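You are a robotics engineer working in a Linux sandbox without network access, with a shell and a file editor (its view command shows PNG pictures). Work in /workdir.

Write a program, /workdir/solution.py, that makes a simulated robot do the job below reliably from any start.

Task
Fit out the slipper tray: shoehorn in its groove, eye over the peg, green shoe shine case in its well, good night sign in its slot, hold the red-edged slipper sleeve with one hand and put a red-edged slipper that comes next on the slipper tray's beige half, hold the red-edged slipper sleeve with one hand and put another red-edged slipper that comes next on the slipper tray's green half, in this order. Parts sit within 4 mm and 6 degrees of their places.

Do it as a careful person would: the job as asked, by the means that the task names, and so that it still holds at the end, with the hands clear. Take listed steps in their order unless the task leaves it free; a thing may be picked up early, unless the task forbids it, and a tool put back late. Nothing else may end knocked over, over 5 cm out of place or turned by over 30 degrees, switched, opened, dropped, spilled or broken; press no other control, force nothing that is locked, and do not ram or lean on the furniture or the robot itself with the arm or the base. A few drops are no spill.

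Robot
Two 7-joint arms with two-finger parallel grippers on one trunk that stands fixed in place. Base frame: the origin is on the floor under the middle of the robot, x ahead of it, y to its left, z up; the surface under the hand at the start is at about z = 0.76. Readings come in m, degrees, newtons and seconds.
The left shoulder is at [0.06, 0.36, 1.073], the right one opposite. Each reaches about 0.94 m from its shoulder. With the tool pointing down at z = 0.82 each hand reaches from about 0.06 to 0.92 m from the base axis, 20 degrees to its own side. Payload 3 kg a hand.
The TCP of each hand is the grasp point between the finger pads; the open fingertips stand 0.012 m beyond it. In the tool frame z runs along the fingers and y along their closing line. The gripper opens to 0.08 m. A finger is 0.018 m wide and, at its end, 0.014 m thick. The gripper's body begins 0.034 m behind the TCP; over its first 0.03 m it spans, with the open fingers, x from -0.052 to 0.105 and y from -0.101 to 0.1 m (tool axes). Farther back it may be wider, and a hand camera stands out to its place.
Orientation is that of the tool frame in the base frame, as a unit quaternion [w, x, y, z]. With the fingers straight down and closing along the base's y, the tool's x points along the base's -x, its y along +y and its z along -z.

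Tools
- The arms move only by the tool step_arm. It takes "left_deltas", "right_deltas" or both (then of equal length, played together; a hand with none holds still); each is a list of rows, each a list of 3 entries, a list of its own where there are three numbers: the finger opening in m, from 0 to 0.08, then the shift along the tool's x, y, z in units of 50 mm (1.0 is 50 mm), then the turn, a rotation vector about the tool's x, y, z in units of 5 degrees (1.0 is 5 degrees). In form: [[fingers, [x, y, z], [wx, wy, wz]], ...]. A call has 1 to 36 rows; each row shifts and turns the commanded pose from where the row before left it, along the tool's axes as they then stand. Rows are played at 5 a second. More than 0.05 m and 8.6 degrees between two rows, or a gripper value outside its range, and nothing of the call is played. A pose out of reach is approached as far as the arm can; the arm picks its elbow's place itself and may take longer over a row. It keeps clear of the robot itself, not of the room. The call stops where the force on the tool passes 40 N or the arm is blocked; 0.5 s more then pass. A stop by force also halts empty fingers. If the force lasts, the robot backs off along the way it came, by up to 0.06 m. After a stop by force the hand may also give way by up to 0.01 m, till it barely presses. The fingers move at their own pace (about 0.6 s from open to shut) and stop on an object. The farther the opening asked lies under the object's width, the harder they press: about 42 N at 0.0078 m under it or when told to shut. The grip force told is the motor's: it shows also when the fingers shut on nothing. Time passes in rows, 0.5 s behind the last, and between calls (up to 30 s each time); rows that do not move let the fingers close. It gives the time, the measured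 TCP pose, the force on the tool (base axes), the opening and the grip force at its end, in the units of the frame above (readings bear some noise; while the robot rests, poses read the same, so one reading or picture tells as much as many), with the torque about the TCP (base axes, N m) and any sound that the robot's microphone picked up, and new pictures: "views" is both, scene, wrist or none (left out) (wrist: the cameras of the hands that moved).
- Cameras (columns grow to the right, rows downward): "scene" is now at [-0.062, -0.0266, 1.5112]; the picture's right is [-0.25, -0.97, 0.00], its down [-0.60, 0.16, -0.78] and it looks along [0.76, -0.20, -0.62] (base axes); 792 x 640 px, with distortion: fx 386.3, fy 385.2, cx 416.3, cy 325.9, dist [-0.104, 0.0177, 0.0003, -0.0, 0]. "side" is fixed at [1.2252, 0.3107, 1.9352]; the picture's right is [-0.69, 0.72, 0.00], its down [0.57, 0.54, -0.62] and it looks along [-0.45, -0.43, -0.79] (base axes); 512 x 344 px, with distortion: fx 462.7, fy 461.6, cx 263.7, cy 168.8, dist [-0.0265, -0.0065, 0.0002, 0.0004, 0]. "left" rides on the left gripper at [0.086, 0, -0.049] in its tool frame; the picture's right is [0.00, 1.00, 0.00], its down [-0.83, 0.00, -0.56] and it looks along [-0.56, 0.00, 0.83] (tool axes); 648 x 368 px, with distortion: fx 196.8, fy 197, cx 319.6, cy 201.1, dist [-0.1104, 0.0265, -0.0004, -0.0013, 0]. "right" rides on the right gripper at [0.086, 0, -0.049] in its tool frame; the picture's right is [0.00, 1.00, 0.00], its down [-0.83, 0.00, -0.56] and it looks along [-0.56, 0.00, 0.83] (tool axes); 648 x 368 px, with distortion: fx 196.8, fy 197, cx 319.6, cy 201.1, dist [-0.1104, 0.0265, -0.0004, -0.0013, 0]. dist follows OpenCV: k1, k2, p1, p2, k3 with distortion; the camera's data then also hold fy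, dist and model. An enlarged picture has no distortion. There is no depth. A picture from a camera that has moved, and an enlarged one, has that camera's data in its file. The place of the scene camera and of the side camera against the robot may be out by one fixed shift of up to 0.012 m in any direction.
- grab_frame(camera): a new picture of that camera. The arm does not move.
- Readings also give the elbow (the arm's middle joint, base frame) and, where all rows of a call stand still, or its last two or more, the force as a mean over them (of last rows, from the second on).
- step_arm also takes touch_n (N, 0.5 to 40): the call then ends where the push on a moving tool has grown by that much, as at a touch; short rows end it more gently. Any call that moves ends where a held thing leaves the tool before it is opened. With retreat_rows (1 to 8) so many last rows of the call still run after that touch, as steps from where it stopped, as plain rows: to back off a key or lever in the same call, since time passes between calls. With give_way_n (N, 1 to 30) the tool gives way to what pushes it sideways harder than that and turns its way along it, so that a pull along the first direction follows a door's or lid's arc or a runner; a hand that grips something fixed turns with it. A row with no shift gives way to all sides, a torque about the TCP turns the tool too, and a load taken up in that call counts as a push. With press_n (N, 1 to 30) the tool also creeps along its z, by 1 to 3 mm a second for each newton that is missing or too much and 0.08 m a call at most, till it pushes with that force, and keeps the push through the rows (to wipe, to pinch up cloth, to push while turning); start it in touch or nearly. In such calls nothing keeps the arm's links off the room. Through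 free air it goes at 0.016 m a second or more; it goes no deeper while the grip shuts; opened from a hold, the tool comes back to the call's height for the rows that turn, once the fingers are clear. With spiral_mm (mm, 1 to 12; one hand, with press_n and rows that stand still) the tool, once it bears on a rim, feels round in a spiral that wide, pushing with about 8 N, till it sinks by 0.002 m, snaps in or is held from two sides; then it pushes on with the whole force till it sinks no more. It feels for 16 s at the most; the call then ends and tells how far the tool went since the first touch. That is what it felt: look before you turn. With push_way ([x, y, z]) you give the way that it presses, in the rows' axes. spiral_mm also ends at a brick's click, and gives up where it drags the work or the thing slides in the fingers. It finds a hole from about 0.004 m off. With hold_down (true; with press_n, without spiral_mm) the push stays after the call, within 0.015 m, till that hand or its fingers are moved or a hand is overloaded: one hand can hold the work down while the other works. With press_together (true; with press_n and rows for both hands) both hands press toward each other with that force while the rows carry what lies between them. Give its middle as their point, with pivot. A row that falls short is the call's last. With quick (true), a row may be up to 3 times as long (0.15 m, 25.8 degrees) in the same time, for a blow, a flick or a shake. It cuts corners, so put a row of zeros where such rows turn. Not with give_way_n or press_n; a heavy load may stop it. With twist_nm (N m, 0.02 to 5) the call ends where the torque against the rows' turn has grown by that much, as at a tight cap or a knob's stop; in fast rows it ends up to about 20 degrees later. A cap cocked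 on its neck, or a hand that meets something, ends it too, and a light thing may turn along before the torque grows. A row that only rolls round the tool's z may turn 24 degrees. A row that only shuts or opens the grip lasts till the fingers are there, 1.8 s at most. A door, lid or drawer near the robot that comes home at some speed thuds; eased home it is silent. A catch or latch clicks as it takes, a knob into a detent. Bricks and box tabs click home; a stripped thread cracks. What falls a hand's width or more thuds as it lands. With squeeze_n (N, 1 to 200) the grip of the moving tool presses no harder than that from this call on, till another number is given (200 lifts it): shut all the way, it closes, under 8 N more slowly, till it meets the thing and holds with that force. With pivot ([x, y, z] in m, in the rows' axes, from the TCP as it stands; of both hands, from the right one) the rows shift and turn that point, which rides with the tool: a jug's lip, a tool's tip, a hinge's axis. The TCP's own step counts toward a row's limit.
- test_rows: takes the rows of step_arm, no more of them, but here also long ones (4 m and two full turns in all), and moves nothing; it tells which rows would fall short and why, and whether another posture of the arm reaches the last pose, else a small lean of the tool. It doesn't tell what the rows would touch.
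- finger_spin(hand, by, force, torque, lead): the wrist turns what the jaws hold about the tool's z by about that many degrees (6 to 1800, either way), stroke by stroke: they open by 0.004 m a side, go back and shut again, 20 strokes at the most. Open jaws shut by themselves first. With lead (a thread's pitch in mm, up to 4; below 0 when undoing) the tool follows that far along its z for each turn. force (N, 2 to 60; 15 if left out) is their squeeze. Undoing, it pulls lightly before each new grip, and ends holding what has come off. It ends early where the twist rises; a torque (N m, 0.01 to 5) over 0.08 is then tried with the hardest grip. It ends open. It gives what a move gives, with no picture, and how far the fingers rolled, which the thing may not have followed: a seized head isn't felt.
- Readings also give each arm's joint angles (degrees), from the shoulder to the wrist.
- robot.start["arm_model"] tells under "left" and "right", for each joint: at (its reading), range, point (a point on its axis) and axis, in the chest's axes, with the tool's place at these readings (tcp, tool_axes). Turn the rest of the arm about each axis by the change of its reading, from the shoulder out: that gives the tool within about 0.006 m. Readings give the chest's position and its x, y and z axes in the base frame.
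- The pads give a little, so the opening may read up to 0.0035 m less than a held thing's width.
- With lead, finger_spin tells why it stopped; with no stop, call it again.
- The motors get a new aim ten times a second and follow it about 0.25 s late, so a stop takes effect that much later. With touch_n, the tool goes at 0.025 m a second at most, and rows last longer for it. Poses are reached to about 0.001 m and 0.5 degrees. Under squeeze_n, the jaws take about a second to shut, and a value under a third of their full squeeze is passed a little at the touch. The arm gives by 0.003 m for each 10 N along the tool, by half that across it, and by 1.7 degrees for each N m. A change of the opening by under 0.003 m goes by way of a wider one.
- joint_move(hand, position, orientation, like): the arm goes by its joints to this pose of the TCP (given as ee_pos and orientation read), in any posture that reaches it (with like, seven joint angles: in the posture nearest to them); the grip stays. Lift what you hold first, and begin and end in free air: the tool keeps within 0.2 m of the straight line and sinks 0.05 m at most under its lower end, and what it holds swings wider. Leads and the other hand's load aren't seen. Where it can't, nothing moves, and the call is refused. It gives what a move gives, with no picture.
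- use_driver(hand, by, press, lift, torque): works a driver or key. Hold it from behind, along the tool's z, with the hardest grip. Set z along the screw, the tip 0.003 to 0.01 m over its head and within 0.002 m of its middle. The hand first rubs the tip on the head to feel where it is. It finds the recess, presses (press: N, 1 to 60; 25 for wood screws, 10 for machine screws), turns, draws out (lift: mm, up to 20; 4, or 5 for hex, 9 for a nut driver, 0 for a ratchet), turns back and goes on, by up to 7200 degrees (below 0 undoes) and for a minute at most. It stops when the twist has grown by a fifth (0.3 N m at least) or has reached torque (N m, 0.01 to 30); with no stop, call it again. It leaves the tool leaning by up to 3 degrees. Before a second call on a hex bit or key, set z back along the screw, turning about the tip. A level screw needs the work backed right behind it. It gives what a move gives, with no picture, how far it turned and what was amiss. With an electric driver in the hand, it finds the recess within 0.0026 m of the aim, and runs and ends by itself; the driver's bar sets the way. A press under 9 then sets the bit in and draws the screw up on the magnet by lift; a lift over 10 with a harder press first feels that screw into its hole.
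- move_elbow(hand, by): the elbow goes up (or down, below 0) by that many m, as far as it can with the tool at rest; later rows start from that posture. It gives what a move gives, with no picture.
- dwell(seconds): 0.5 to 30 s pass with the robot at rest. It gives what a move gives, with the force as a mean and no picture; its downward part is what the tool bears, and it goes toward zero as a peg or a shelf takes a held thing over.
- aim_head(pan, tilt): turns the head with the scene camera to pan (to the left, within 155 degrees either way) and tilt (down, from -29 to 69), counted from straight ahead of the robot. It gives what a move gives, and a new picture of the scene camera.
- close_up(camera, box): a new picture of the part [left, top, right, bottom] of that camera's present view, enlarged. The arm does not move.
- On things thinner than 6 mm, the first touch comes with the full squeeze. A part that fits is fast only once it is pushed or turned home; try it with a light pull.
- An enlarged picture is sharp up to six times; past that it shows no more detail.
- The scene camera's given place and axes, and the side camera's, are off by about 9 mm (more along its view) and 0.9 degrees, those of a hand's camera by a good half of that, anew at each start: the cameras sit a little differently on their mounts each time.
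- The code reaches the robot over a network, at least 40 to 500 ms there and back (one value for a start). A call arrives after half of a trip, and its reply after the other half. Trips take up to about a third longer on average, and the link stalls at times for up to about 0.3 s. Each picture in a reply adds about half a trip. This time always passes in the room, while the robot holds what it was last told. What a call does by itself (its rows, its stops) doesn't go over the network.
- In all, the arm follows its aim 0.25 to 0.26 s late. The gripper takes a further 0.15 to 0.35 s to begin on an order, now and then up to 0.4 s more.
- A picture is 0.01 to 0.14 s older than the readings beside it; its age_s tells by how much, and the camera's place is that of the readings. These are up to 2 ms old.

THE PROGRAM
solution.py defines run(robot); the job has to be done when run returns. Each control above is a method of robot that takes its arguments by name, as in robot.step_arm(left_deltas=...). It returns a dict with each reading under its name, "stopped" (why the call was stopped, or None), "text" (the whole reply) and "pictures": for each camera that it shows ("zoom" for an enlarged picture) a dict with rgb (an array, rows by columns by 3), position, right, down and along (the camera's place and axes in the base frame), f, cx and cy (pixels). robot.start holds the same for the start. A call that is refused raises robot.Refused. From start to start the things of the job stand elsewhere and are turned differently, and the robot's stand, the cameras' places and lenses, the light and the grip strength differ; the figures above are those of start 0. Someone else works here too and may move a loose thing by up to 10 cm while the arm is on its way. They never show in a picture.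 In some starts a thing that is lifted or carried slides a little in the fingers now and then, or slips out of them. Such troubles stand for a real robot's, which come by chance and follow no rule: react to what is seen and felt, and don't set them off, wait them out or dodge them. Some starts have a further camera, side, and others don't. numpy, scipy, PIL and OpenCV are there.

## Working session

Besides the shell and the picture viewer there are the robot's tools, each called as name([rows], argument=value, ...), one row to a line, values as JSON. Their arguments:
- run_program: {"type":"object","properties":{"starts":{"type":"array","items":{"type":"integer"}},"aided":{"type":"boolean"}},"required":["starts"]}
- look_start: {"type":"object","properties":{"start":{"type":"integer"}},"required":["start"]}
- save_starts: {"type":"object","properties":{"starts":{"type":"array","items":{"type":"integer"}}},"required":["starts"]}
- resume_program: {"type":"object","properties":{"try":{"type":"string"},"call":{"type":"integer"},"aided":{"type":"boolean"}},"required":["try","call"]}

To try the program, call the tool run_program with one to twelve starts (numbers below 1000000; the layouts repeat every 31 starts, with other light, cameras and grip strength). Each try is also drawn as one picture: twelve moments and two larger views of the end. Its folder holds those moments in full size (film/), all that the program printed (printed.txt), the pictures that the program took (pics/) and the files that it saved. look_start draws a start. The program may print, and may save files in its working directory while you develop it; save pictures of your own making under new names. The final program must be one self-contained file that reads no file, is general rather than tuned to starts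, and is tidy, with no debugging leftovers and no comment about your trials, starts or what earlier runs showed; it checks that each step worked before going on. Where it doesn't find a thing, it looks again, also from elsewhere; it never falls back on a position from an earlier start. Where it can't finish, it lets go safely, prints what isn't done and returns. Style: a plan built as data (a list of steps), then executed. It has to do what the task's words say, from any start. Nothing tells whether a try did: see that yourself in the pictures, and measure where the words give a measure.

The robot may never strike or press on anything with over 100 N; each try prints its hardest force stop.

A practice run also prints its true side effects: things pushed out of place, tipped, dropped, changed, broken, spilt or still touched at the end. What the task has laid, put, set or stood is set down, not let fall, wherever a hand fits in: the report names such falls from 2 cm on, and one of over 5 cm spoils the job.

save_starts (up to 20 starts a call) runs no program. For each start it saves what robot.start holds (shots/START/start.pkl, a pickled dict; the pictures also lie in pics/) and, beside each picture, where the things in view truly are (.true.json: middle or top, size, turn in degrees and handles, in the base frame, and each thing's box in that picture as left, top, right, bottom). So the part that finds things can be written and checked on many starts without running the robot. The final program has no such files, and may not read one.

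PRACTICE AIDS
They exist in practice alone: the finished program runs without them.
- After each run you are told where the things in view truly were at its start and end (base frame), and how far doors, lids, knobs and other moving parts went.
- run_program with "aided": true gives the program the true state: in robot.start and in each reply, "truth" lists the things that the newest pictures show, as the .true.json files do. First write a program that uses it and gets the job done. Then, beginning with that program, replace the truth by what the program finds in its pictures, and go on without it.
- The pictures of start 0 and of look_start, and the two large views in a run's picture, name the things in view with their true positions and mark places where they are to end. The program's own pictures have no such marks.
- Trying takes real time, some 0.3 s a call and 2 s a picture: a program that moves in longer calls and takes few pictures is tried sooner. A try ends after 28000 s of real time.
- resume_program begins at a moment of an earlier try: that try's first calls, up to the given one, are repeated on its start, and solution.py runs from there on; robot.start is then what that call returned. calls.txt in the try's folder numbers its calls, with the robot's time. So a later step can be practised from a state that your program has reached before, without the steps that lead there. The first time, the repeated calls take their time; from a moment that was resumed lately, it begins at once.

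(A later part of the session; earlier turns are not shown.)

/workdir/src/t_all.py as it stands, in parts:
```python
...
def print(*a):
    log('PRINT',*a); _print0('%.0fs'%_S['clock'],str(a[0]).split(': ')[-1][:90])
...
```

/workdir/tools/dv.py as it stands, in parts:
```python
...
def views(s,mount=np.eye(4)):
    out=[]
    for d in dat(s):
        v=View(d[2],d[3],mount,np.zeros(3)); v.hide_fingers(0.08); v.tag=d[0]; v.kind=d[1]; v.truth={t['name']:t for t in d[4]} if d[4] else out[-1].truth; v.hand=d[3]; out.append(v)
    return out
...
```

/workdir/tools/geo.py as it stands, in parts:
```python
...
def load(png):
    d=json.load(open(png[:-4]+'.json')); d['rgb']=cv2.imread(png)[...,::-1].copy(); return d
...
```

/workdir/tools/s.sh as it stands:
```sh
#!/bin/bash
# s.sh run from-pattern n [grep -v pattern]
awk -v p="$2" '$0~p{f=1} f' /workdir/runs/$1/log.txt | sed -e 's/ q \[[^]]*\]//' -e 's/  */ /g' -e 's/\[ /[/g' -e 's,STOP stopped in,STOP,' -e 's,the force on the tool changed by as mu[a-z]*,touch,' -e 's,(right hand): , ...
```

run_program(starts=[31,33,34,38,42,44,47,49,51,52,56,59], aided=true)

```text
start 31: the program ran to its end; ended at 398 s after 201 calls; force stops 0; side effects: none; picture: runs/032_start31/film.png
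truly, at the start (base frame, m): shoehorn middle [0.48, -0.258, 0.768], turned -5.0 degrees; shoe shine case middle [0.607, -0.334, 0.773], turned 150.0 degrees; good night sign middle [0.598, -0.147, 0.792], turned -112.0 degrees; red-edged slipper middle [0.59, 0.096, 0.773]; red-edged slipper sleeve middle [0.59, 0.074, 0.769]; slipper tray's beige half top [0.89, -0.324, 0.765], turned -90.0 degrees; red-edged slipper middle [0.59, 0.095, 0.764]; slipper tray's green half top [0.759, -0.324, 0.765], turned -90.0 degrees; coaster middle [0.76, 0.145, 0.763], turned -90.0 degrees; sponge middle [0.755, -0.02, 0.776]; coaster middle [0.76, 0.27, 0.763], turned -90.0 degrees; sign holder middle [0.598, -0.147, 0.767], turned -112.0 degrees; slipper tray middle [0.834, -0.3, 0.775], turned -90.0 degrees
truly, at the end (base frame, m): shoehorn middle [0.833, -0.146, 0.78], turned -92.0 degrees; shoe shine case middle [0.699, -0.143, 0.785], turned 88.0 degrees; good night sign middle [0.93, -0.327, 0.792], turned -91.0 degrees; red-edged slipper middle [0.852, -0.318, 0.769]; red-edged slipper sleeve middle [0.593, 0.083, 0.77]; slipper tray's beige half top [0.853, -0.324, 0.765], turned -91.0 degrees; red-edged slipper middle [0.722, -0.317, 0.769]; slipper tray's green half top [0.722, -0.321, 0.765], turned -91.0 degrees; sign holder middle [0.596, -0.148, 0.767], turned -112.0 degrees; coaster middle [0.76, 0.145, 0.763], turned -90.0 degrees; coaster middle [0.76, 0.27, 0.763], turned -90.0 degrees; slipper tray middle [0.797, -0.299, 0.775], turned -91.0 degrees; sponge middle [0.755, -0.02, 0.776]
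244s the slipper for the beige half does not lie right
343s the slipper for the green half does not lie right
382s The slipper tray is fitted out.
clock 397.4

start 33: the program ran to its end; ended at 309 s after 185 calls; force stops 0; side effects: none; picture: runs/032_start33/film.png
truly, at the start (base frame, m): shoehorn middle [0.519, -0.161, 0.768], turned -175.0 degrees; shoe shine case middle [0.628, -0.274, 0.773], turned -114.0 degrees; good night sign middle [0.625, -0.091, 0.792], turned -75.0 degrees; red-edged slipper middle [0.59, 0.146, 0.773]; red-edged slipper sleeve middle [0.59, 0.124, 0.769]; slipper tray's beige half top [0.89, -0.274, 0.765], turned -90.0 degrees; red-edged slipper middle [0.59, 0.145, 0.764]; slipper tray's green half top [0.759, -0.274, 0.765], turned -90.0 degrees; coaster middle [0.76, 0.195, 0.763], turned -90.0 degrees; sign holder middle [0.625, -0.091, 0.767], turned -75.0 degrees; sponge middle [0.755, 0.03, 0.776]; coaster middle [0.76, 0.32, 0.763], turned -90.0 degrees
truly, at the end (base frame, m): shoehorn middle [0.837, -0.095, 0.78], turned -91.0 degrees; shoe shine case middle [0.702, -0.094, 0.785], turned -91.0 degrees; good night sign middle [0.936, -0.276, 0.792], turned -91.0 degrees; red-edged slipper middle [0.857, -0.268, 0.769]; red-edged slipper sleeve middle [0.589, 0.133, 0.771]; slipper tray's beige half top [0.858, -0.274, 0.765], turned -91.0 degrees; red-edged slipper middle [0.727, -0.267, 0.769]; slipper tray's green half top [0.727, -0.272, 0.765], turned -91.0 degrees; coaster middle [0.76, 0.195, 0.763], turned -90.0 degrees; coaster middle [0.76, 0.32, 0.763], turned -90.0 degrees; sign holder middle [0.625, -0.091, 0.767], turned -75.0 degrees; slipper tray middle [0.802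, -0.249, 0.775], turned -91.0 degrees; sponge middle [0.755, 0.03, 0.776]; slipper sleeve middle [0.774, -0.609, 0.769]; grey-edged slipper middle [0.776, -0.63, 0.776]
264s the slipper for the green half does not lie right
296s The slipper tray is fitted out.
clock 308.7

start 34: the program ran to its end; ended at 286 s after 176 calls; force stops 0; side effects: none; picture: runs/032_start34/film.png
truly, at the start (base frame, m): shoehorn middle [0.506, -0.134, 0.768], turned 156.0 degrees; shoe shine case middle [0.489, -0.005, 0.773], turned 44.0 degrees; good night sign middle [0.625, 0.014, 0.792], turned -78.0 degrees; red-edged slipper middle [0.59, 0.245, 0.764]; red-edged slipper sleeve middle [0.59, 0.224, 0.769]; slipper tray's beige half top [0.89, -0.174, 0.765], turned -90.0 degrees; red-edged slipper middle [0.59, 0.246, 0.773]; slipper tray's green half top [0.759, -0.174, 0.765], turned -90.0 degrees; sign holder middle [0.625, 0.014, 0.767], turned -78.0 degrees; coaster middle [0.76, 0.295, 0.763], turned -90.0 degrees; coaster middle [0.76, 0.42, 0.763], turned -90.0 degrees; sponge middle [0.755, 0.13, 0.776]; slipper tray middle [0.834, -0.15, 0.775], turned -90.0 degrees
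truly, at the end (base frame, m): shoehorn middle [0.83, 0.003, 0.78], turned -92.0 degrees; shoe shine case middle [0.696, 0.007, 0.785], turned 89.0 degrees; good night sign middle [0.928, -0.179, 0.792], turned -92.0 degrees; red-edged slipper middle [0.849, -0.171, 0.769]; red-edged slipper sleeve middle [0.593, 0.233, 0.773]; slipper tray's beige half top [0.849, -0.176, 0.765], turned -92.0 degrees; red-edged slipper middle [0.717, -0.166, 0.769]; slipper tray's green half top [0.718, -0.172, 0.765], turned -92.0 degrees; coaster middle [0.76, 0.295, 0.763], turned -90.0 degrees; coaster middle [0.76, 0.42, 0.763], turned -90.0 degrees; slipper sleeve middle [0.774, -0.509, 0.769]; grey-edged slipper middle [0.776, -0.53, 0.776]; grey-edged slipper middle [0.774, -0.531, 0.764]; sponge middle [0.755, 0.13, 0.776]; slipper tray middle [0.794, -0.15, 0.775], turned -92.0 degrees
192s the slipper for the beige half does not lie right
273s The slipper tray is fitted out.
clock 286.2

start 38: the program ran to its end; ended at 390 s after 221 calls; force stops 0; side effects: none; picture: runs/032_start38/film.png
truly, at the start (base frame, m): shoehorn middle [0.522, -0.074, 0.768], turned -7.0 degrees; shoe shine case middle [0.625, -0.093, 0.773], turned 157.0 degrees; good night sign middle [0.635, 0.021, 0.792], turned -87.0 degrees; red-edged slipper middle [0.59, 0.246, 0.773]; red-edged slipper sleeve middle [0.59, 0.224, 0.769]; slipper tray's beige half top [0.89, -0.174, 0.765], turned -90.0 degrees; red-edged slipper middle [0.59, 0.245, 0.764]; slipper tray's green half top [0.759, -0.174, 0.765], turned -90.0 degrees; coaster middle [0.76, 0.295, 0.763], turned -90.0 degrees; sponge middle [0.755, 0.13, 0.776]; coaster middle [0.76, 0.42, 0.763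], turned -90.0 degrees; sign holder middle [0.635, 0.021, 0.767], turned -87.0 degrees; slipper tray middle [0.834, -0.15, 0.775], turned -90.0 degrees; slipper sleeve middle [0.774, -0.509, 0.769]; grey-edged slipper middle [0.776, -0.53, 0.776]; grey-edged slipper middle [0.774, -0.531, 0.764]
truly, at the end (base frame, m): shoehorn middle [0.826, 0.002, 0.78], turned -92.0 degrees; shoe shine case middle [0.692, 0.01, 0.785], turned 87.0 degrees; good night sign middle [0.92, -0.181, 0.792], turned -93.0 degrees; red-edged slipper middle [0.84, -0.17, 0.769]; red-edged slipper sleeve middle [0.592, 0.227, 0.771]; slipper tray's beige half top [0.841, -0.177, 0.765], turned -93.0 degrees; red-edged slipper middle [0.71, -0.166, 0.769]; slipper tray's green half top [0.71, -0.17, 0.765], turned -93.0 degrees; coaster middle [0.76, 0.295, 0.763], turned -90.0 degrees; coaster middle [0.76, 0.42, 0.763], turned -90.0 degrees; slipper sleeve middle [0.774, -0.509, 0.769]; grey-edged slipper middle [0.776, -0.53, 0.776]; grey-edged slipper middle [0.774, -0.531, 0.764]; sponge middle [0.755, 0.13, 0.776]; slipper tray middle [0.786, -0.15, 0.775], turned -93.0 degrees
191s the sleeve is not in the left hand
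213s the sleeve is not in the left hand
342s the slipper for the green half does not lie right
376s The slipper tray is fitted out.
clock 390.4

start 42: the program ran to its end; ended at 496 s after 203 calls; force stops 0; side effects: none; picture: runs/032_start42/film.png
truly, at the start (base frame, m): shoehorn middle [0.58, -0.35, 0.768], turned -81.0 degrees; shoe shine case middle [0.515, -0.257, 0.773], turned 81.0 degrees; good night sign middle [0.617, -0.168, 0.792], turned -62.0 degrees; red-edged slipper middle [0.59, 0.095, 0.764]; red-edged slipper sleeve middle [0.59, 0.074, 0.769]; slipper tray's beige half top [0.89, -0.324, 0.765], turned -90.0 degrees; red-edged slipper middle [0.59, 0.096, 0.773]; slipper tray's green half top [0.759, -0.324, 0.765], turned -90.0 degrees; coaster middle [0.76, 0.145, 0.763], turned -90.0 degrees; sponge middle [0.755, -0.02, 0.776]; coaster middle [0.76, 0.27, 0.763], turned -90.0 degrees; sign holder middle [0.617, -0.168, 0.767], turned -62.0 degrees; wooden tray middle [0.99, 0.115, 0.791], turned -90.0 degrees
truly, at the end (base frame, m): shoehorn middle [0.831, -0.146, 0.78], turned -90.0 degrees; shoe shine case middle [0.697, -0.146, 0.785], turned 89.0 degrees; good night sign middle [0.93, -0.326, 0.793], turned -91.0 degrees; red-edged slipper middle [0.59, 0.095, 0.764]; red-edged slipper sleeve middle [0.59, 0.074, 0.769]; slipper tray's beige half top [0.853, -0.325, 0.765], turned -91.0 degrees; red-edged slipper middle [0.59, 0.096, 0.773]; slipper tray's green half top [0.722, -0.324, 0.765], turned -91.0 degrees; sign holder middle [0.617, -0.168, 0.767], turned -62.0 degrees; slipper tray middle [0.797, -0.301, 0.775], turned -91.0 degrees
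115s the good night sign does not lie right in its seat
203s there is no way to grip the good night sign
299s there is no way to grip the good night sign
394s there is no way to grip the good night sign
487s there is no way to grip the good night sign
487s Not done:
clock 495.6

start 44: the program ran to its end; ended at 382 s after 250 calls; force stops 0; side effects: none; picture: runs/032_start44/film.png
truly, at the start (base frame, m): shoehorn middle [0.538, -0.203, 0.768], turned -165.0 degrees; shoe shine case middle [0.63, -0.301, 0.773], turned -82.0 degrees; good night sign middle [0.632, -0.166, 0.792], turned -97.0 degrees; red-edged slipper middle [0.59, 0.096, 0.773]; red-edged slipper sleeve middle [0.59, 0.074, 0.769]; slipper tray's beige half top [0.89, -0.324, 0.765], turned -90.0 degrees; red-edged slipper middle [0.59, 0.095, 0.764]; slipper tray's green half top [0.759, -0.324, 0.765], turned -90.0 degrees; coaster middle [0.76, 0.145, 0.763], turned -90.0 degrees; sponge middle [0.755, -0.02, 0.776]; coaster middle [0.76, 0.27, 0.763], turned -90.0 degrees; sign holder middle [0.632, -0.166, 0.767], turned -97.0 degrees; wooden tray middle [0.99, 0.115, 0.791], turned -90.0 degrees
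truly, at the end (base frame, m): shoehorn middle [0.831, -0.147, 0.78], turned -91.0 degrees; shoe shine case middle [0.698, -0.142, 0.785], turned -92.0 degrees; good night sign middle [0.93, -0.327, 0.792], turned -92.0 degrees; red-edged slipper middle [0.853, -0.319, 0.769]; red-edged slipper sleeve middle [0.587, 0.085, 0.773]; slipper tray's beige half top [0.851, -0.324, 0.765], turned -92.0 degrees; red-edged slipper middle [0.72, -0.315, 0.769]; slipper tray's green half top [0.72, -0.321, 0.765], turned -92.0 degrees; sign holder middle [0.631, -0.166, 0.767], turned -96.0 degrees; coaster middle [0.76, 0.145, 0.763], turned -90.0 degrees; coaster middle [0.76, 0.27, 0.763], turned -90.0 degrees; slipper tray middle [0.795, -0.299, 0.775], turned -92.0 degrees; sponge middle [0.755, -0.02, 0.776]
50s the fingers met something on their way down to the shoehorn
55s the fingers met something on their way down to the shoehorn
236s the slipper for the beige half does not lie right
334s the slipper for the green half does not lie right
368s The slipper tray is fitted out.
clock 381.6

start 47: the program ran to its end; ended at 394 s after 253 calls; force stops 0; side effects: none; picture: runs/032_start47/film.png
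truly, at the start (base frame, m): shoehorn middle [0.525, -0.149, 0.768], turned -58.0 degrees; shoe shine case middle [0.64, -0.145, 0.773], turned -4.0 degrees; good night sign middle [0.647, 0.009, 0.792], turned -103.0 degrees; red-edged slipper middle [0.59, 0.245, 0.764]; red-edged slipper sleeve middle [0.59, 0.224, 0.769]; slipper tray's beige half top [0.89, -0.174, 0.765], turned -90.0 degrees; red-edged slipper middle [0.59, 0.246, 0.773]; slipper tray's green half top [0.759, -0.174, 0.765], turned -90.0 degrees; sign holder middle [0.647, 0.009, 0.767], turned -103.0 degrees; sponge middle [0.755, 0.13, 0.776]; coaster middle [0.76, 0.295, 0.763], turned -90.0 degrees; slipper tray middle [0.834, -0.15, 0.775], turned -90.0 degrees
truly, at the end (base frame, m): shoehorn middle [0.829, 0.005, 0.78], turned -91.0 degrees; shoe shine case middle [0.695, 0.007, 0.785], turned 89.0 degrees; good night sign middle [0.928, -0.176, 0.792], turned -91.0 degrees; red-edged slipper middle [0.849, -0.168, 0.769]; red-edged slipper sleeve middle [0.588, 0.232, 0.771]; slipper tray's beige half top [0.849, -0.174, 0.765], turned -91.0 degrees; red-edged slipper middle [0.718, -0.167, 0.769]; slipper tray's green half top [0.718, -0.171, 0.765], turned -91.0 degrees; coaster middle [0.76, 0.295, 0.763], turned -90.0 degrees; coaster middle [0.76, 0.42, 0.763], turned -90.0 degrees; slipper sleeve middle [0.774, -0.509, 0.769]; grey-edged slipper middle [0.776, -0.53, 0.776]; grey-edged slipper middle [0.774, -0.531, 0.764]; sponge middle [0.755, 0.13, 0.776]; slipper tray middle [0.793, -0.149, 0.775], turned -91.0 degrees
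225s the slipper for the beige half does not lie right
258s the slipper for the beige half does not lie right
344s the held thing left the tool; the commanded pose is now the measured one
381s The slipper tray is fitted out.
clock 393.7

start 49: the program ran to its end; ended at 370 s after 199 calls; force stops 0; side effects: none; picture: runs/032_start49/film.png
truly, at the start (base frame, m): shoehorn middle [0.556, -0.119, 0.768], turned -171.0 degrees; shoe shine case middle [0.601, -0.33, 0.773], turned 72.0 degrees; good night sign middle [0.638, -0.186, 0.792], turned -106.0 degrees; red-edged slipper middle [0.59, 0.145, 0.764]; red-edged slipper sleeve middle [0.59, 0.124, 0.769]; slipper tray's beige half top [0.89, -0.274, 0.765], turned -90.0 degrees; red-edged slipper middle [0.59, 0.146, 0.773]; slipper tray's green half top [0.759, -0.274, 0.765], turned -90.0 degrees; sponge middle [0.755, 0.03, 0.776]; coaster middle [0.76, 0.195, 0.763], turned -90.0 degrees; coaster middle [0.76, 0.32, 0.763], turned -90.0 degrees; sign holder middle [0.638, -0.186, 0.767], turned -106.0 degrees
truly, at the end (base frame, m): shoehorn middle [0.836, -0.095, 0.78], turned -91.0 degrees; shoe shine case middle [0.703, -0.094, 0.785], turned 89.0 degrees; good night sign middle [0.938, -0.275, 0.792], turned -91.0 degrees; red-edged slipper middle [0.86, -0.269, 0.769]; red-edged slipper sleeve middle [0.592, 0.134, 0.769]; slipper tray's beige half top [0.859, -0.274, 0.765], turned -91.0 degrees; red-edged slipper middle [0.727, -0.266, 0.769]; slipper tray's green half top [0.728, -0.273, 0.765], turned -91.0 degrees; sign holder middle [0.635, -0.186, 0.767], turned -102.0 degrees; coaster middle [0.76, 0.195, 0.763], turned -90.0 degrees; coaster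 middle [0.76, 0.32, 0.763], turned -90.0 degrees; slipper tray middle [0.803, -0.25, 0.775], turned -91.0 degrees; sponge middle [0.755, 0.03, 0.776]; slipper sleeve middle [0.774, -0.609, 0.769]
241s the slipper for the beige half does not lie right
354s The slipper tray is fitted out.
clock 369.5

start 51: the program ran to its end; ended at 286 s after 188 calls; force stops 0; side effects: none; picture: runs/032_start51/film.png
truly, at the start (base frame, m): shoehorn middle [0.504, -0.028, 0.768], turned 14.0 degrees; shoe shine case middle [0.618, -0.12, 0.773], turned 103.0 degrees; good night sign middle [0.611, 0.011, 0.792], turned -92.0 degrees; red-edged slipper middle [0.59, 0.246, 0.773]; red-edged slipper sleeve middle [0.59, 0.224, 0.769]; slipper tray's beige half top [0.89, -0.174, 0.765], turned -90.0 degrees; red-edged slipper middle [0.59, 0.245, 0.764]; slipper tray's green half top [0.759, -0.174, 0.765], turned -90.0 degrees; sign holder middle [0.611, 0.011, 0.767], turned -92.0 degrees; coaster middle [0.76, 0.295, 0.763], turned -90.0 degrees; sponge middle [0.755, 0.13, 0.776]; coaster middle [0.76, 0.42, 0.763], turned -90.0 degrees; slipper tray middle [0.834, -0.15, 0.775], turned -90.0 degrees
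truly, at the end (base frame, m): shoehorn middle [0.827, 0.002, 0.78], turned -90.0 degrees; shoe shine case middle [0.695, 0.005, 0.785], turned 89.0 degrees; good night sign middle [0.927, -0.178, 0.792], turned -91.0 degrees; red-edged slipper middle [0.85, -0.17, 0.769]; red-edged slipper sleeve middle [0.594, 0.236, 0.771]; slipper tray's beige half top [0.849, -0.176, 0.765], turned -91.0 degrees; red-edged slipper middle [0.716, -0.168, 0.769]; slipper tray's green half top [0.718, -0.174, 0.765], turned -91.0 degrees; coaster middle [0.76, 0.295, 0.763], turned -90.0 degrees; coaster middle [0.76, 0.42, 0.763], turned -90.0 degrees; slipper sleeve middle [0.774, -0.509, 0.769]; grey-edged slipper middle [0.776, -0.53, 0.776]; grey-edged slipper middle [0.774, -0.531, 0.764]; sponge middle [0.755, 0.13, 0.776]; slipper tray middle [0.793, -0.151, 0.775], turned -91.0 degrees
194s the slipper for the beige half does not lie right
273s The slipper tray is fitted out.
clock 285.6

start 52: the program ran to its end; ended at 324 s after 202 calls; force stops 0; side effects: none; picture: runs/032_start52/film.png
truly, at the start (base frame, m): shoehorn middle [0.501, -0.11, 0.768], turned 145.0 degrees; shoe shine case middle [0.634, -0.23, 0.773], turned 163.0 degrees; good night sign middle [0.628, -0.13, 0.792], turned -75.0 degrees; red-edged slipper middle [0.59, 0.146, 0.773]; red-edged slipper sleeve middle [0.59, 0.124, 0.769]; slipper tray's beige half top [0.89, -0.274, 0.765], turned -90.0 degrees; red-edged slipper middle [0.59, 0.145, 0.764]; slipper tray's green half top [0.759, -0.274, 0.765], turned -90.0 degrees; sign holder middle [0.628, -0.13, 0.767], turned -75.0 degrees; coaster middle [0.76, 0.195, 0.763], turned -90.0 degrees; sponge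 middle [0.755, 0.03, 0.776]; coaster middle [0.76, 0.32, 0.763], turned -90.0 degrees; slipper tray middle [0.834, -0.25, 0.775], turned -90.0 degrees; slipper sleeve middle [0.774, -0.609, 0.769]
truly, at the end (base frame, m): shoehorn middle [0.828, -0.093, 0.78], turned -90.0 degrees; shoe shine case middle [0.695, -0.092, 0.785], turned 89.0 degrees; good night sign middle [0.928, -0.272, 0.792], turned -90.0 degrees; red-edged slipper middle [0.851, -0.266, 0.769]; red-edged slipper sleeve middle [0.593, 0.133, 0.773]; slipper tray's beige half top [0.851, -0.271, 0.765], turned -90.0 degrees; red-edged slipper middle [0.716, -0.266, 0.769]; slipper tray's green half top [0.72, -0.27, 0.765], turned -90.0 degrees; sign holder middle [0.623, -0.13, 0.767], turned -81.0 degrees; coaster middle [0.76, 0.195, 0.763], turned -90.0 degrees; coaster middle [0.76, 0.32, 0.763], turned -90.0 degrees; slipper tray middle [0.794, -0.247, 0.775], turned -90.0 degrees; sponge middle [0.755, 0.03, 0.776]; slipper sleeve middle [0.774, -0.609, 0.769]; grey-edged slipper middle [0.776, -0.63, 0.776]
232s the slipper for the beige half does not lie right
312s The slipper tray is fitted out.
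clock 324.4

start 56: the program ran to its end; ended at 371 s after 196 calls; force stops 0; side effects: none; picture: runs/032_start56/film.png
truly, at the start (base frame, m): shoehorn middle [0.526, -0.197, 0.768], turned -106.0 degrees; shoe shine case middle [0.604, -0.296, 0.773], turned -156.0 degrees; good night sign middle [0.651, -0.169, 0.792], turned -93.0 degrees; red-edged slipper middle [0.59, 0.095, 0.764]; red-edged slipper sleeve middle [0.59, 0.074, 0.769]; slipper tray's beige half top [0.89, -0.324, 0.765], turned -90.0 degrees; red-edged slipper middle [0.59, 0.096, 0.773]; slipper tray's green half top [0.759, -0.324, 0.765], turned -90.0 degrees; sign holder middle [0.651, -0.169, 0.767], turned -93.0 degrees; slipper tray middle [0.834, -0.3, 0.775], turned -90.0 degrees
truly, at the end (base frame, m): shoehorn middle [0.835, -0.148, 0.78], turned -92.0 degrees; shoe shine case middle [0.701, -0.143, 0.785], turned -92.0 degrees; good night sign middle [0.933, -0.328, 0.792], turned -91.0 degrees; red-edged slipper middle [0.856, -0.321, 0.769]; red-edged slipper sleeve middle [0.591, 0.087, 0.773]; slipper tray's beige half top [0.854, -0.326, 0.765], turned -92.0 degrees; red-edged slipper middle [0.723, -0.318, 0.769]; slipper tray's green half top [0.723, -0.322, 0.765], turned -92.0 degrees; sign holder middle [0.64, -0.168, 0.767], turned -92.0 degrees; coaster middle [0.76, 0.145, 0.763], turned -90.0 degrees; coaster middle [0.76, 0.27, 0.763], turned -90.0 degrees; slipper tray middle [0.798, -0.3, 0.775], turned -92.0 degrees; sponge middle [0.755, -0.02, 0.776]
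226s the slipper for the beige half does not lie right
319s the slipper for the green half does not lie right
356s The slipper tray is fitted out.
clock 370.8

start 59: the program ran to its end; ended at 299 s after 180 calls; force stops 0; side effects: none; picture: runs/032_start59/film.png
truly, at the start (base frame, m): shoehorn middle [0.522, -0.013, 0.768], turned -167.0 degrees; shoe shine case middle [0.615, -0.215, 0.773], turned 138.0 degrees; good night sign middle [0.65, -0.008, 0.792], turned -92.0 degrees; red-edged slipper middle [0.59, 0.245, 0.764]; red-edged slipper sleeve middle [0.59, 0.224, 0.769]; slipper tray's beige half top [0.89, -0.174, 0.765], turned -90.0 degrees; red-edged slipper middle [0.59, 0.246, 0.773]; slipper tray's green half top [0.759, -0.174, 0.765], turned -90.0 degrees; coaster middle [0.76, 0.295, 0.763], turned -90.0 degrees; sponge middle [0.755, 0.13, 0.776]; coaster middle [0.76, 0.42, 0.763], turned -90.0 degrees; sign holder middle [0.65, -0.008, 0.767], turned -92.0 degrees
truly, at the end (base frame, m): shoehorn middle [0.829, 0.002, 0.78], turned -92.0 degrees; shoe shine case middle [0.695, 0.005, 0.785], turned 89.0 degrees; good night sign middle [0.93, -0.179, 0.792], turned -91.0 degrees; red-edged slipper middle [0.849, -0.17, 0.769]; red-edged slipper sleeve middle [0.594, 0.228, 0.771]; slipper tray's beige half top [0.849, -0.176, 0.765], turned -91.0 degrees; red-edged slipper middle [0.718, -0.168, 0.769]; slipper tray's green half top [0.718, -0.173, 0.765], turned -91.0 degrees; coaster middle [0.76, 0.295, 0.763], turned -90.0 degrees; coaster middle [0.76, 0.42, 0.763], turned -90.0 degrees; slipper sleeve middle [0.774, -0.509, 0.769]; grey-edged slipper middle [0.776, -0.53, 0.776]; grey-edged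 slipper middle [0.774, -0.531, 0.764]; sponge middle [0.755, 0.13, 0.776]; slipper tray middle [0.793, -0.151, 0.775], turned -91.0 degrees
200s the slipper for the beige half does not lie right
285s The slipper tray is fitted out.
clock 298.7
```

```bash
cd /workdir && cp -r src /tmp/src_032 && for s in 31 33 34 38 44 47 49 51 52 56 59; do echo "== $s $(grep -m1 HASH runs/032_start$s/log.txt | awk '{print $3}')"; grep -E "PINCH|-- lies_right|ROUTE" runs/032_start$s/log.txt | sed -e 's/  */ /g' | cut -c1-130; done
```

```text
== 31 0
 169.6 PINCH full t3.6 w1.5 g36
 220.5 ROUTE [[123, 359, 0, 40], [-45, 359, 0, 40], [-45, 0, 0, 40]]
 244.5 -- lies_right False heel [ 850.4 -451.9 764.2 0.2 -0.2 91.8]
 284.3 -- lies_right True heel [ 848.9 -454. 764.1 0.2 -0.2 89.2]
 319.0 ROUTE [[121, 239, 0, 40], [-45, 239, 0, 40], [-45, 0, 0, 40]]
 342.8 -- lies_right False heel [ 717.2 -449.3 764.3 0.1 -0.1 88.5]
 382.0 -- lies_right True heel [ 717.8 -452.3 764.1 0.2 -0.2 88.3]
== 33 3
 137.6 PINCH soft t3.7 w1.5 g24
 179.1 ROUTE [[124, 346, 0, 40], [-30, 346, 0, 40], [-30, 0, 0, 40]]
 201.4 -- lies_right True heel [ 854.3 -403.3 765.3 0.3 -0.3 89.5]
 245.1 ROUTE [[122, 202, 0, 40], [-30, 202, 0, 40], [-30, 0, 0, 40]]
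 264.1 -- lies_right False heel [ 723.9 -398.5 765.5 0.2 -0.2 89.4]
 296.1 -- lies_right True heel [ 724.7 -401.9 765. 0.4 -0.4 89.2]
== 34 2
 129.1 PINCH full t6.6 w1.9 g5
 171.6 ROUTE [[122, 324, 0, 40], [-30, 324, 0, 40], [-30, 0, 0, 40]]
 192.2 -- lies_right False heel [ 844.1 -303.7 765.1 0.6 -0.8 89.6]
 223.9 -- lies_right True heel [ 845.5 -306.6 765.3 0.5 -0.8 88.9]
 253.3 ROUTE [[124, 195, 0, 40], [-30, 195, 0, 40], [-30, 0, 0, 40]]
 273.4 -- lies_right True heel [ 714.4 -301.7 765. 0.6 -0.6 88.7]
== 38 3
 172.6 PINCH soft t7.1 w1.7 g2
 212.8 PINCH soft t7.1 w2.1 g2
 230.7 PINCH soft t2.7 w1.6 g21
 272.7 ROUTE [[120, 311, 0, 40], [-15, 311, 0, 40], [-15, 0, 0, 40]]
 293.1 -- lies_right True heel [ 835.4 -305.1 765.1 0.5 -0.7 87.9]
 322.2 ROUTE [[118, 185, 0, 40], [-15, 185, 0, 40], [-15, 0, 0, 40]]
 342.0 -- lies_right False heel [ 703.6 -297.3 765. 0.6 -0.6 87.7]
 375.5 -- lies_right True heel [ 704.4 -300.9 765.1 0.5 -0.5 87.4]
== 44 2
 157.8 PINCH full t3.1 w1.5 g37
 214.2 ROUTE [[121, 311, 0, 40], [-60, 311, 0, 40], [-60, 0, 0, 40]]
 235.7 -- lies_right False heel [ 846.8 -452.8 764.3 0.2 -0.2 89.3]
 268.6 -- lies_right True heel [ 847.6 -454.8 764.3 0.3 -0.3 87.8]
 313.9 ROUTE [[121, 182, 0, 40], [-60, 182, 0, 40], [-60, 0, 0, 40]]
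 334.2 -- lies_right False heel [ 716.7 -448.2 764.2 0.2 -0.2 88.8]
 368.5 -- lies_right True heel [ 716.7 -450.7 764.4 0.2 -0.2 88.4]
== 47 1
 161.9 PINCH soft t7.0 w1.7 g5
 204.4 ROUTE [[121, 309, 0, 40], [-30, 309, 0, 40], [-30, 0, 0, 40]]
 225.2 -- lies_right False heel [ 845.1 -300.8 764.5 0.4 -0.5 89.3]
 258.1 -- lies_right False heel [ 846.4 -302.1 764.8 0.3 -0.4 89. ]
 291.4 -- lies_right True heel [ 846.1 -303.5 764.3 0.5 -0.5 89.1]
 338.9 ROUTE [[122, 180, 0, 40], [-30, 180, 0, 40], [-30, 0, 0, 40]]
 380.7 -- lies_right True heel [ 717.5 -302.4 764.6 0.3 -0.3 90. ]
== 49 2
 164.7 PINCH full t3.6 w1.4 g22
 214.6 ROUTE [[121, 332, 0, 40], [-120, 332, 0, 40], [-120, 0, 0, 40]]
 241.0 -- lies_right False heel [ 856.7 -402.2 765.1 0.4 -0.3 89. ]
 278.8 -- lies_right True heel [ 856.4 -404.3 765.1 0.4 -0.3 88.6]
 330.4 ROUTE [[125, 203, 0, 40], [-120, 203, 0, 40], [-120, 0, 0, 40]]
 354.5 -- lies_right True heel [ 726.4 -400.8 765.3 0.2 -0.2 89.9]
== 51 2
 135.3 PINCH full t3.2 w2.0 g29
 175.0 ROUTE [[125, 340, 0, 40], [-30, 340, 0, 40], [-30, 0, 0, 40]]
 194.2 -- lies_right False heel [ 845.1 -304.9 765. 0.5 -0.7 89.3]
 225.7 -- lies_right True heel [ 847.5 -305.5 765.1 0.4 -0.7 89.1]
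 254.4 ROUTE [[125, 209, 0, 40], [-30, 209, 0, 40], [-30, 0, 0, 40]]
 272.9 -- lies_right True heel [ 716.6 -303.6 764.6 0.6 -0.6 90.2]
== 52 0
 168.0 PINCH full t6.7 w2.1 g7
 209.6 ROUTE [[125, 318, 0, 40], [-75, 318, 0, 40], [-75, 0, 0, 40]]
 231.7 -- lies_right False heel [ 848.9 -398.1 764.8 0.3 -0.3 92. ]
 263.4 -- lies_right True heel [ 849.2 -402.7 764.6 0.2 -0.2 90.3]
 292.6 ROUTE [[126, 186, 0, 40], [-60, 186, 0, 40], [-60, 0, 0, 40]]
 311.7 -- lies_right True heel [ 717.9 -400.9 764.5 0.2 -0.3 90.8]
== 56 0
 154.6 PINCH full t6.9 w1.6 g9
 202.8 ROUTE [[122, 317, 0, 40], [-60, 317, 0, 40], [-60, 0, 0, 40]]
 225.7 -- lies_right False heel [ 851.2 -454.6 764.9 0. -0. 89.9]
 263.6 -- lies_right True heel [ 851.8 -457.2 764.5 0.1 -0. 88.4]
 296.1 ROUTE [[122, 186, 0, 40], [-60, 186, 0, 40], [-60, 0, 0, 40]]
 319.0 -- lies_right False heel [ 720.7 -448.1 764.3 0. 0. 89.1]
 356.2 -- lies_right True heel [ 720.1 -453.5 764.6 -0. 0. 88.7]
== 59 2
 134.9 PINCH full t6.7 w1.8 g3
 178.3 ROUTE [[123, 310, 0, 40], [-45, 310, 0, 40], [-45, 0, 0, 40]]
 199.8 -- lies_right False heel [ 842.7 -304.7 765.1 0.5 -0.7 88.6]
 233.0 -- lies_right True heel [ 846. -305.5 765.1 0.4 -0.6 88.9]
 265.4 ROUTE [[125, 185, 0, 40], [-45, 185, 0, 40], [-45, 0, 0, 40]]
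 284.9 -- lies_right True heel [ 715.1 -302.6 765.4 0.4 -0.4 88.7]
```

```bash
cd /workdir && W=210 tools/s.sh 032_start34 "pinch_heel" 62 "redness"
```

```text
155.4 #101 move<travel<pinch_heel r 24 [588.7 90.1 825.2 89. -0.2 -0.1] F [-0.3, 0.3, 0.3] w1.9/79.4 g4/0 
155.4 fit pinch_heel #103 share 1.00 change [0.1 0. 3. -0.7 -3. -0.2] at [589.4 95.9 766.2 1.8 -2.9 88.9]
157.1 #104 move<pinch_heel r 2 [588.4 90.7 789.5 89. -0.2 -0.2] F [-0.2, 0.2, 0.4] w1.9/79.4 g5/0 
157.9 #105 move<nudge<trim r 1 [589.4 89.5 788.2 88.9 -0.2 -0.1] F [0.0, 0.1, -0.1] w1.9/79.4 g5/0 
160.2 #106 feel<pinch_heel r 8 [589.9 90. 776.7 89. -0.2 -0.1] F [0.2, 0.4, -0.5] w1.9/79.4 g5/0 
161.4 #107 move<pinch_heel r 3 [589.5 99.9 776.6 88.9 0.3 -0.2] F [0.3, 0.0, 1.0] w1.9/79.4 g4/0 
163.8 #108 grip<pinch_heel r 4 [589.5 99.8 776.8 88.9 0.3 -0.2] F [0.5, -0.2, 0.8] w1.9/70.8 g5/16 
163.8 -- pinch_heel heel [589.4 95.9 766.2 0. 0. 88.9]
165.0 #109 move<lead<draw_out r 3 [590.5 90.8 793.5 88.9 1.9 0.1] F [0.4, -0.1, -0.6] w1.9/70.8 g4/17 
167.5 #110 move<lead<draw_out r 9 [586.5 -13.8 837. 88.7 6.4 0. ] F [0.0, 0.7, -0.4] w1.9/70.8 g4/16 
171.6 #111 move<lead<draw_out r 17 [585.7 -107.4 949.5 88.6 20.1 0.2] F [0.6, 0.0, -0.2] w1.9/69.4 g5/15 
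171.6 PEEK out [585.7 -107.4 949.5 88.6 20.1 0.2] w69.4 station [122. 264.2 0.3 40.2]
171.6 SLIP heel [585.5 -108. 947. ] toe [588. 68.5 774.5] yaw 89.2 roll 0
171.6 SLIP heel [589. 104.5 763. ] toe [594. 350.5 765.5] yaw 88.8 roll 0
171.6 SLEEVE [0.593, 0.309, 0.792] [[658, 439, 841], [531, 451, 830], [519, 173, 761], [661, 163, 771]]
171.6 ROUTE [[122, 324, 0, 40], [-30, 324, 0, 40], [-30, 0, 0, 40]]
178.9 #113 move<lead<_bth r 31 [837.4 -268.1 948.7 88.4 20.2 0. ] F [-0.1, -0.4, 0.1] w1.9/67.4 g5/15 
178.9 PEEK across [837.4 -268.1 948.7 88.4 20.2 0. ] w67.4 station [-30.8 7. 0. 40. ]
178.9 SLIP heel [838. -269. 946.] toe [836.5 -87. 779. ] yaw 90.5 roll 0
178.9 SLIP heel [589. 105. 763.] toe [594. 351. 765.5] yaw 88.8 roll 0
178.9 SLEEVE [0.593, 0.309, 0.792] [[658, 439, 841], [531, 451, 830], [519, 173, 761], [660, 163, 772]]
182.9 #115 move<lead<_bth r 15 [843.5 -309.2 789.3 88.3 1.5 -0.2] F [-0.7, 0.2, 0.4] w1.9/67.4 g4/15 
184.6 #116 move r 3 [843.7 -304.8 781.5 88.2 0. 0. ] F [1.1, -0.4, -0.3] w1.9/67.0 g4/16 
186.4 #117 feel<put_down r 5 [843.9 -304.9 777.1 88.2 0. 0. ] F [-0.8, -0.9, 1.1] w1.9/67.1 g5/16 STOP row 5 touch 
188.0 #118 grip<put_down r 3 [843.9 -304.8 777.2 88.2 0. 0. ] F [0.3, 0.0, 0.4] w1.9/80.0 g4/0 
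189.3 #119 move<nudge<put_down r 3 [843.2 -312.6 779.3 88.2 0. 0. ] F [0.6, -0.3, -1.0] w1.9/80.0 g4/0 
190.5 #120 move<nudge<put_down r 3 [842.9 -311.9 828.8 88.2 0. 0. ] F [0.4, 0.7, -0.7] w1.9/80.0 g4/0 
192.2 #121 move<travel<lies_right r 5 [809.7 -209.6 923.2 90.2 20. -0.1] F [0.7, 0.6, 0.6] w1.9/80.0 g4/0 
192.2 fit > #123 share 1.00 change [5.2 -0.2 -0.2 -0.1 -0.8 1.4] at [844.1 -303.7 765.1 0.6 -0.8 89.6]
192.2 fit fits #123 share 0.98 change [1.7 -0.6 0.2 0. -0. 0.1] at [783.2 -175.4 760. 0. -0. -1.5]
192.2 -- lies_right False heel [844.1 -303.7 765.1 0.6 -0.8 89.6]
192.2 SLIP heel [844. -303. 768.] toe [845.5 -57. 770. ] yaw 89.7 roll 0
192.2 SLIP heel [589. 105.5 763. ] toe [594. 351.5 765.5] yaw 88.8 roll 0
192.2 SLEEVE [0.594, 0.309, 0.791] [[658, 439, 842], [531, 451, 831], [519, 174, 761], [660, 164, 772]]
192.2 PRINT beige half: the slipper for the beige half does not lie right
193.7 #124 move<regroup<carry_out r 1 [809.8 -209.7 922.6 90.2 20. -0.1] F [0.1, 0.8, -0.5] w1.9/80.0 g5/0 
199.2 #125 move<travel<find_heel r 24 [839.9 -355.4 872.7 -90.8 30. -0.4] F [-0.2, 0.1, -0.3] w1.9/0.3 g5/20 
199.2 fit > #127 share 1.00 change [0.4 -0. 0.1 -0. -2.8 -0. ] at [844.1 -303.4 763.1 2.2 -2.2 89.6]
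199.2 -- find_heel heel [844.1 -303.4 763.1 0. 0. 89.6]
199.2 SLIP heel [844. -303. 768.] toe [845.5 -57. 770. ] yaw 89.7 roll 0
199.2 SLIP heel [589. 105.5 763. ] toe [593.5 351.5 765.5] yaw 89.0 roll 0
199.2 SLEEVE [0.593, 0.309, 0.791] [[658, 439, 842], [531, 451, 830], [519, 174, 761], [660, 164, 772]]
199.2 -- is_bare True heel [844.1 -303.4 763.1 0. 0. 89.6]
205.8 #128 move<travel<pinch_heel r 24 [845. -310. 823.9 89.9 0. 0. ] F [-0.2, -0.2, -0.7] w1.9/79.8 g4/0 
205.8 fit pinch_heel #130 share 1.00 change [-0. 0.1 1.2 -0.2 -1.8 -0. ] at [844.1 -303.4 764.3 1.3 -1.6 89.6]
207.4 #131 move<pinch_heel r 2 [844.3 -309.3 786.3 89.8 -0.2 0. ] F [0.5, -0.4, 0.8] w1.9/79.8 g4/0 
209.7 #132 feel<pinch_heel r 8 [843.8 -310. 777.3 89.8 0. 0. ] F [1.1, -1.2, 2.2] w1.9/79.7 g5/0 
210.9 #133 move<pinch_heel r 3 [844.3 -300.7 777.2 89.2 0. 0. ] F [1.5, -1.4, 2.9] w1.9/79.7 g4/0 
213.3 #134 grip<pinch_heel r 4 [844.1 -300.4 777.2 89.4 0. 0. ] F [-0.5, 0.0, 4.1] w1.9/71.6 g4/17 
213.3 -- pinch_heel heel [844.1 -303.4 764.3 0. 0. 89.6]
214.5 #135 move<nudge r 3 [843.7 -299.8 785.1 89.4 0. 0. ] F [-0.2, 0.4, -0.6] w1.9/70.6 g4/15 
215.6 #136 move r 2 [845.3 -304.7 782.3 88.4 0. 0. ] F [0.2, -0.3, 0.0] w1.9/70.6 g5/15 
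216.4 #137 move<nudge<trim r 1 [845.5 -305.5 783.7 88.5 0. 0. ] F [-0.5, -0.5, 0.6] w1.9/70.9 g4/16 
218.1 #138 feel<put_down r 5 [845.3 -304.9 777.6 88.5 0. 0. ] F [-0.3, 0.0, 0.8] w1.9/70.1 g5/16 
219.7 #139 grip<put_down r 3 [845.2 -305. 777.7 88.5 0. 0. ] F [0.1, -0.5, 0.4] w1.9/79.9 g5/0 
221.0 #140 move<nudge<put_down r 3 [845.4 -313.7 779.5 88.5 -0.2 0. ] F [0.4, -0.7, 0.4] w1.9/79.9 g4/0 
222.3 #141 move<nudge<put_down r 3 [844.6 -313.7 829.9 88.5 0. 0. ] F [-0.9, 0.2, 0.1] w1.9/79.9 g4/0 
223.9 #142 move<travel<lies_right r 5 [812.6 -211.5 922.6 90. 19.8 -0.1] F [0.8, -0.5, 0.2] w1.9/79.9 g5/0 
223.9 fit > #144 share 1.00 change [2.3 -0.2 0.1 -0.2 -0.8 0.4] at [845.5 -306.6 765.3 0.5 -0.8 88.9]
223.9 fit fits #144 share 0.99 change [-0.2 0.6 0.3 -0. -0. 0.1] at [783. -174.9 760. -0. -0. -1.5]
223.9 -- lies_right True heel [845.5 -306.6 765.3 0.5 -0.8 88.9]
223.9 SLIP heel [845.5 -306. 768. ] toe [850.5 -60. 770. ] yaw 88.8 roll 0
```

```bash
cd /workdir && python3 - <<'EOF'
import pickle,numpy as np
V=pickle.load(open('runs/032_start34/views.pkl','rb'))
T=V[-1][-1]
for k in ('red-edged slipper',"slipper tray's beige half","slipper tray's green half",'slipper tray'):
    t=T[k]
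    for x in (t if isinstance(t,list) else [t]): print(x)
EOF
ls runs/032_start34 | grep -v '^v[0-9]' | head -20
```

```text
{'name': 'red-edged slipper', 'centre': [0.849, -0.171, 0.769], 'corners': [[0.879, -0.307, 0.768], [0.891, -0.061, 0.77], [0.812, -0.059, 0.77], [0.813, -0.305, 0.768]], 'top_z': 0.775}
{'name': 'red-edged slipper', 'centre': [0.717, -0.166, 0.769], 'corners': [[0.76, -0.056, 0.77], [0.68, -0.054, 0.77], [0.681, -0.3, 0.768], [0.747, -0.302, 0.768]], 'top_z': 0.775}
{'name': "slipper tray's beige half", 'top': [0.849, -0.176, 0.765], 'size': [0.304, 0.131], 'yaw': -92.0}
{'name': "slipper tray's green half", 'top': [0.718, -0.172, 0.765], 'size': [0.304, 0.131], 'yaw': -92.0}
{'name': 'slipper tray', 'centre': [0.794, -0.15, 0.775], 'size': [0.36, 0.288, 0.03], 'yaw': -92.0, 'tilt': 0, 'foot_top_z': [0.76, 0.79]}
calls.txt
film
film.png
log.txt
pics
printed.txt
solution.py
views.pkl
```

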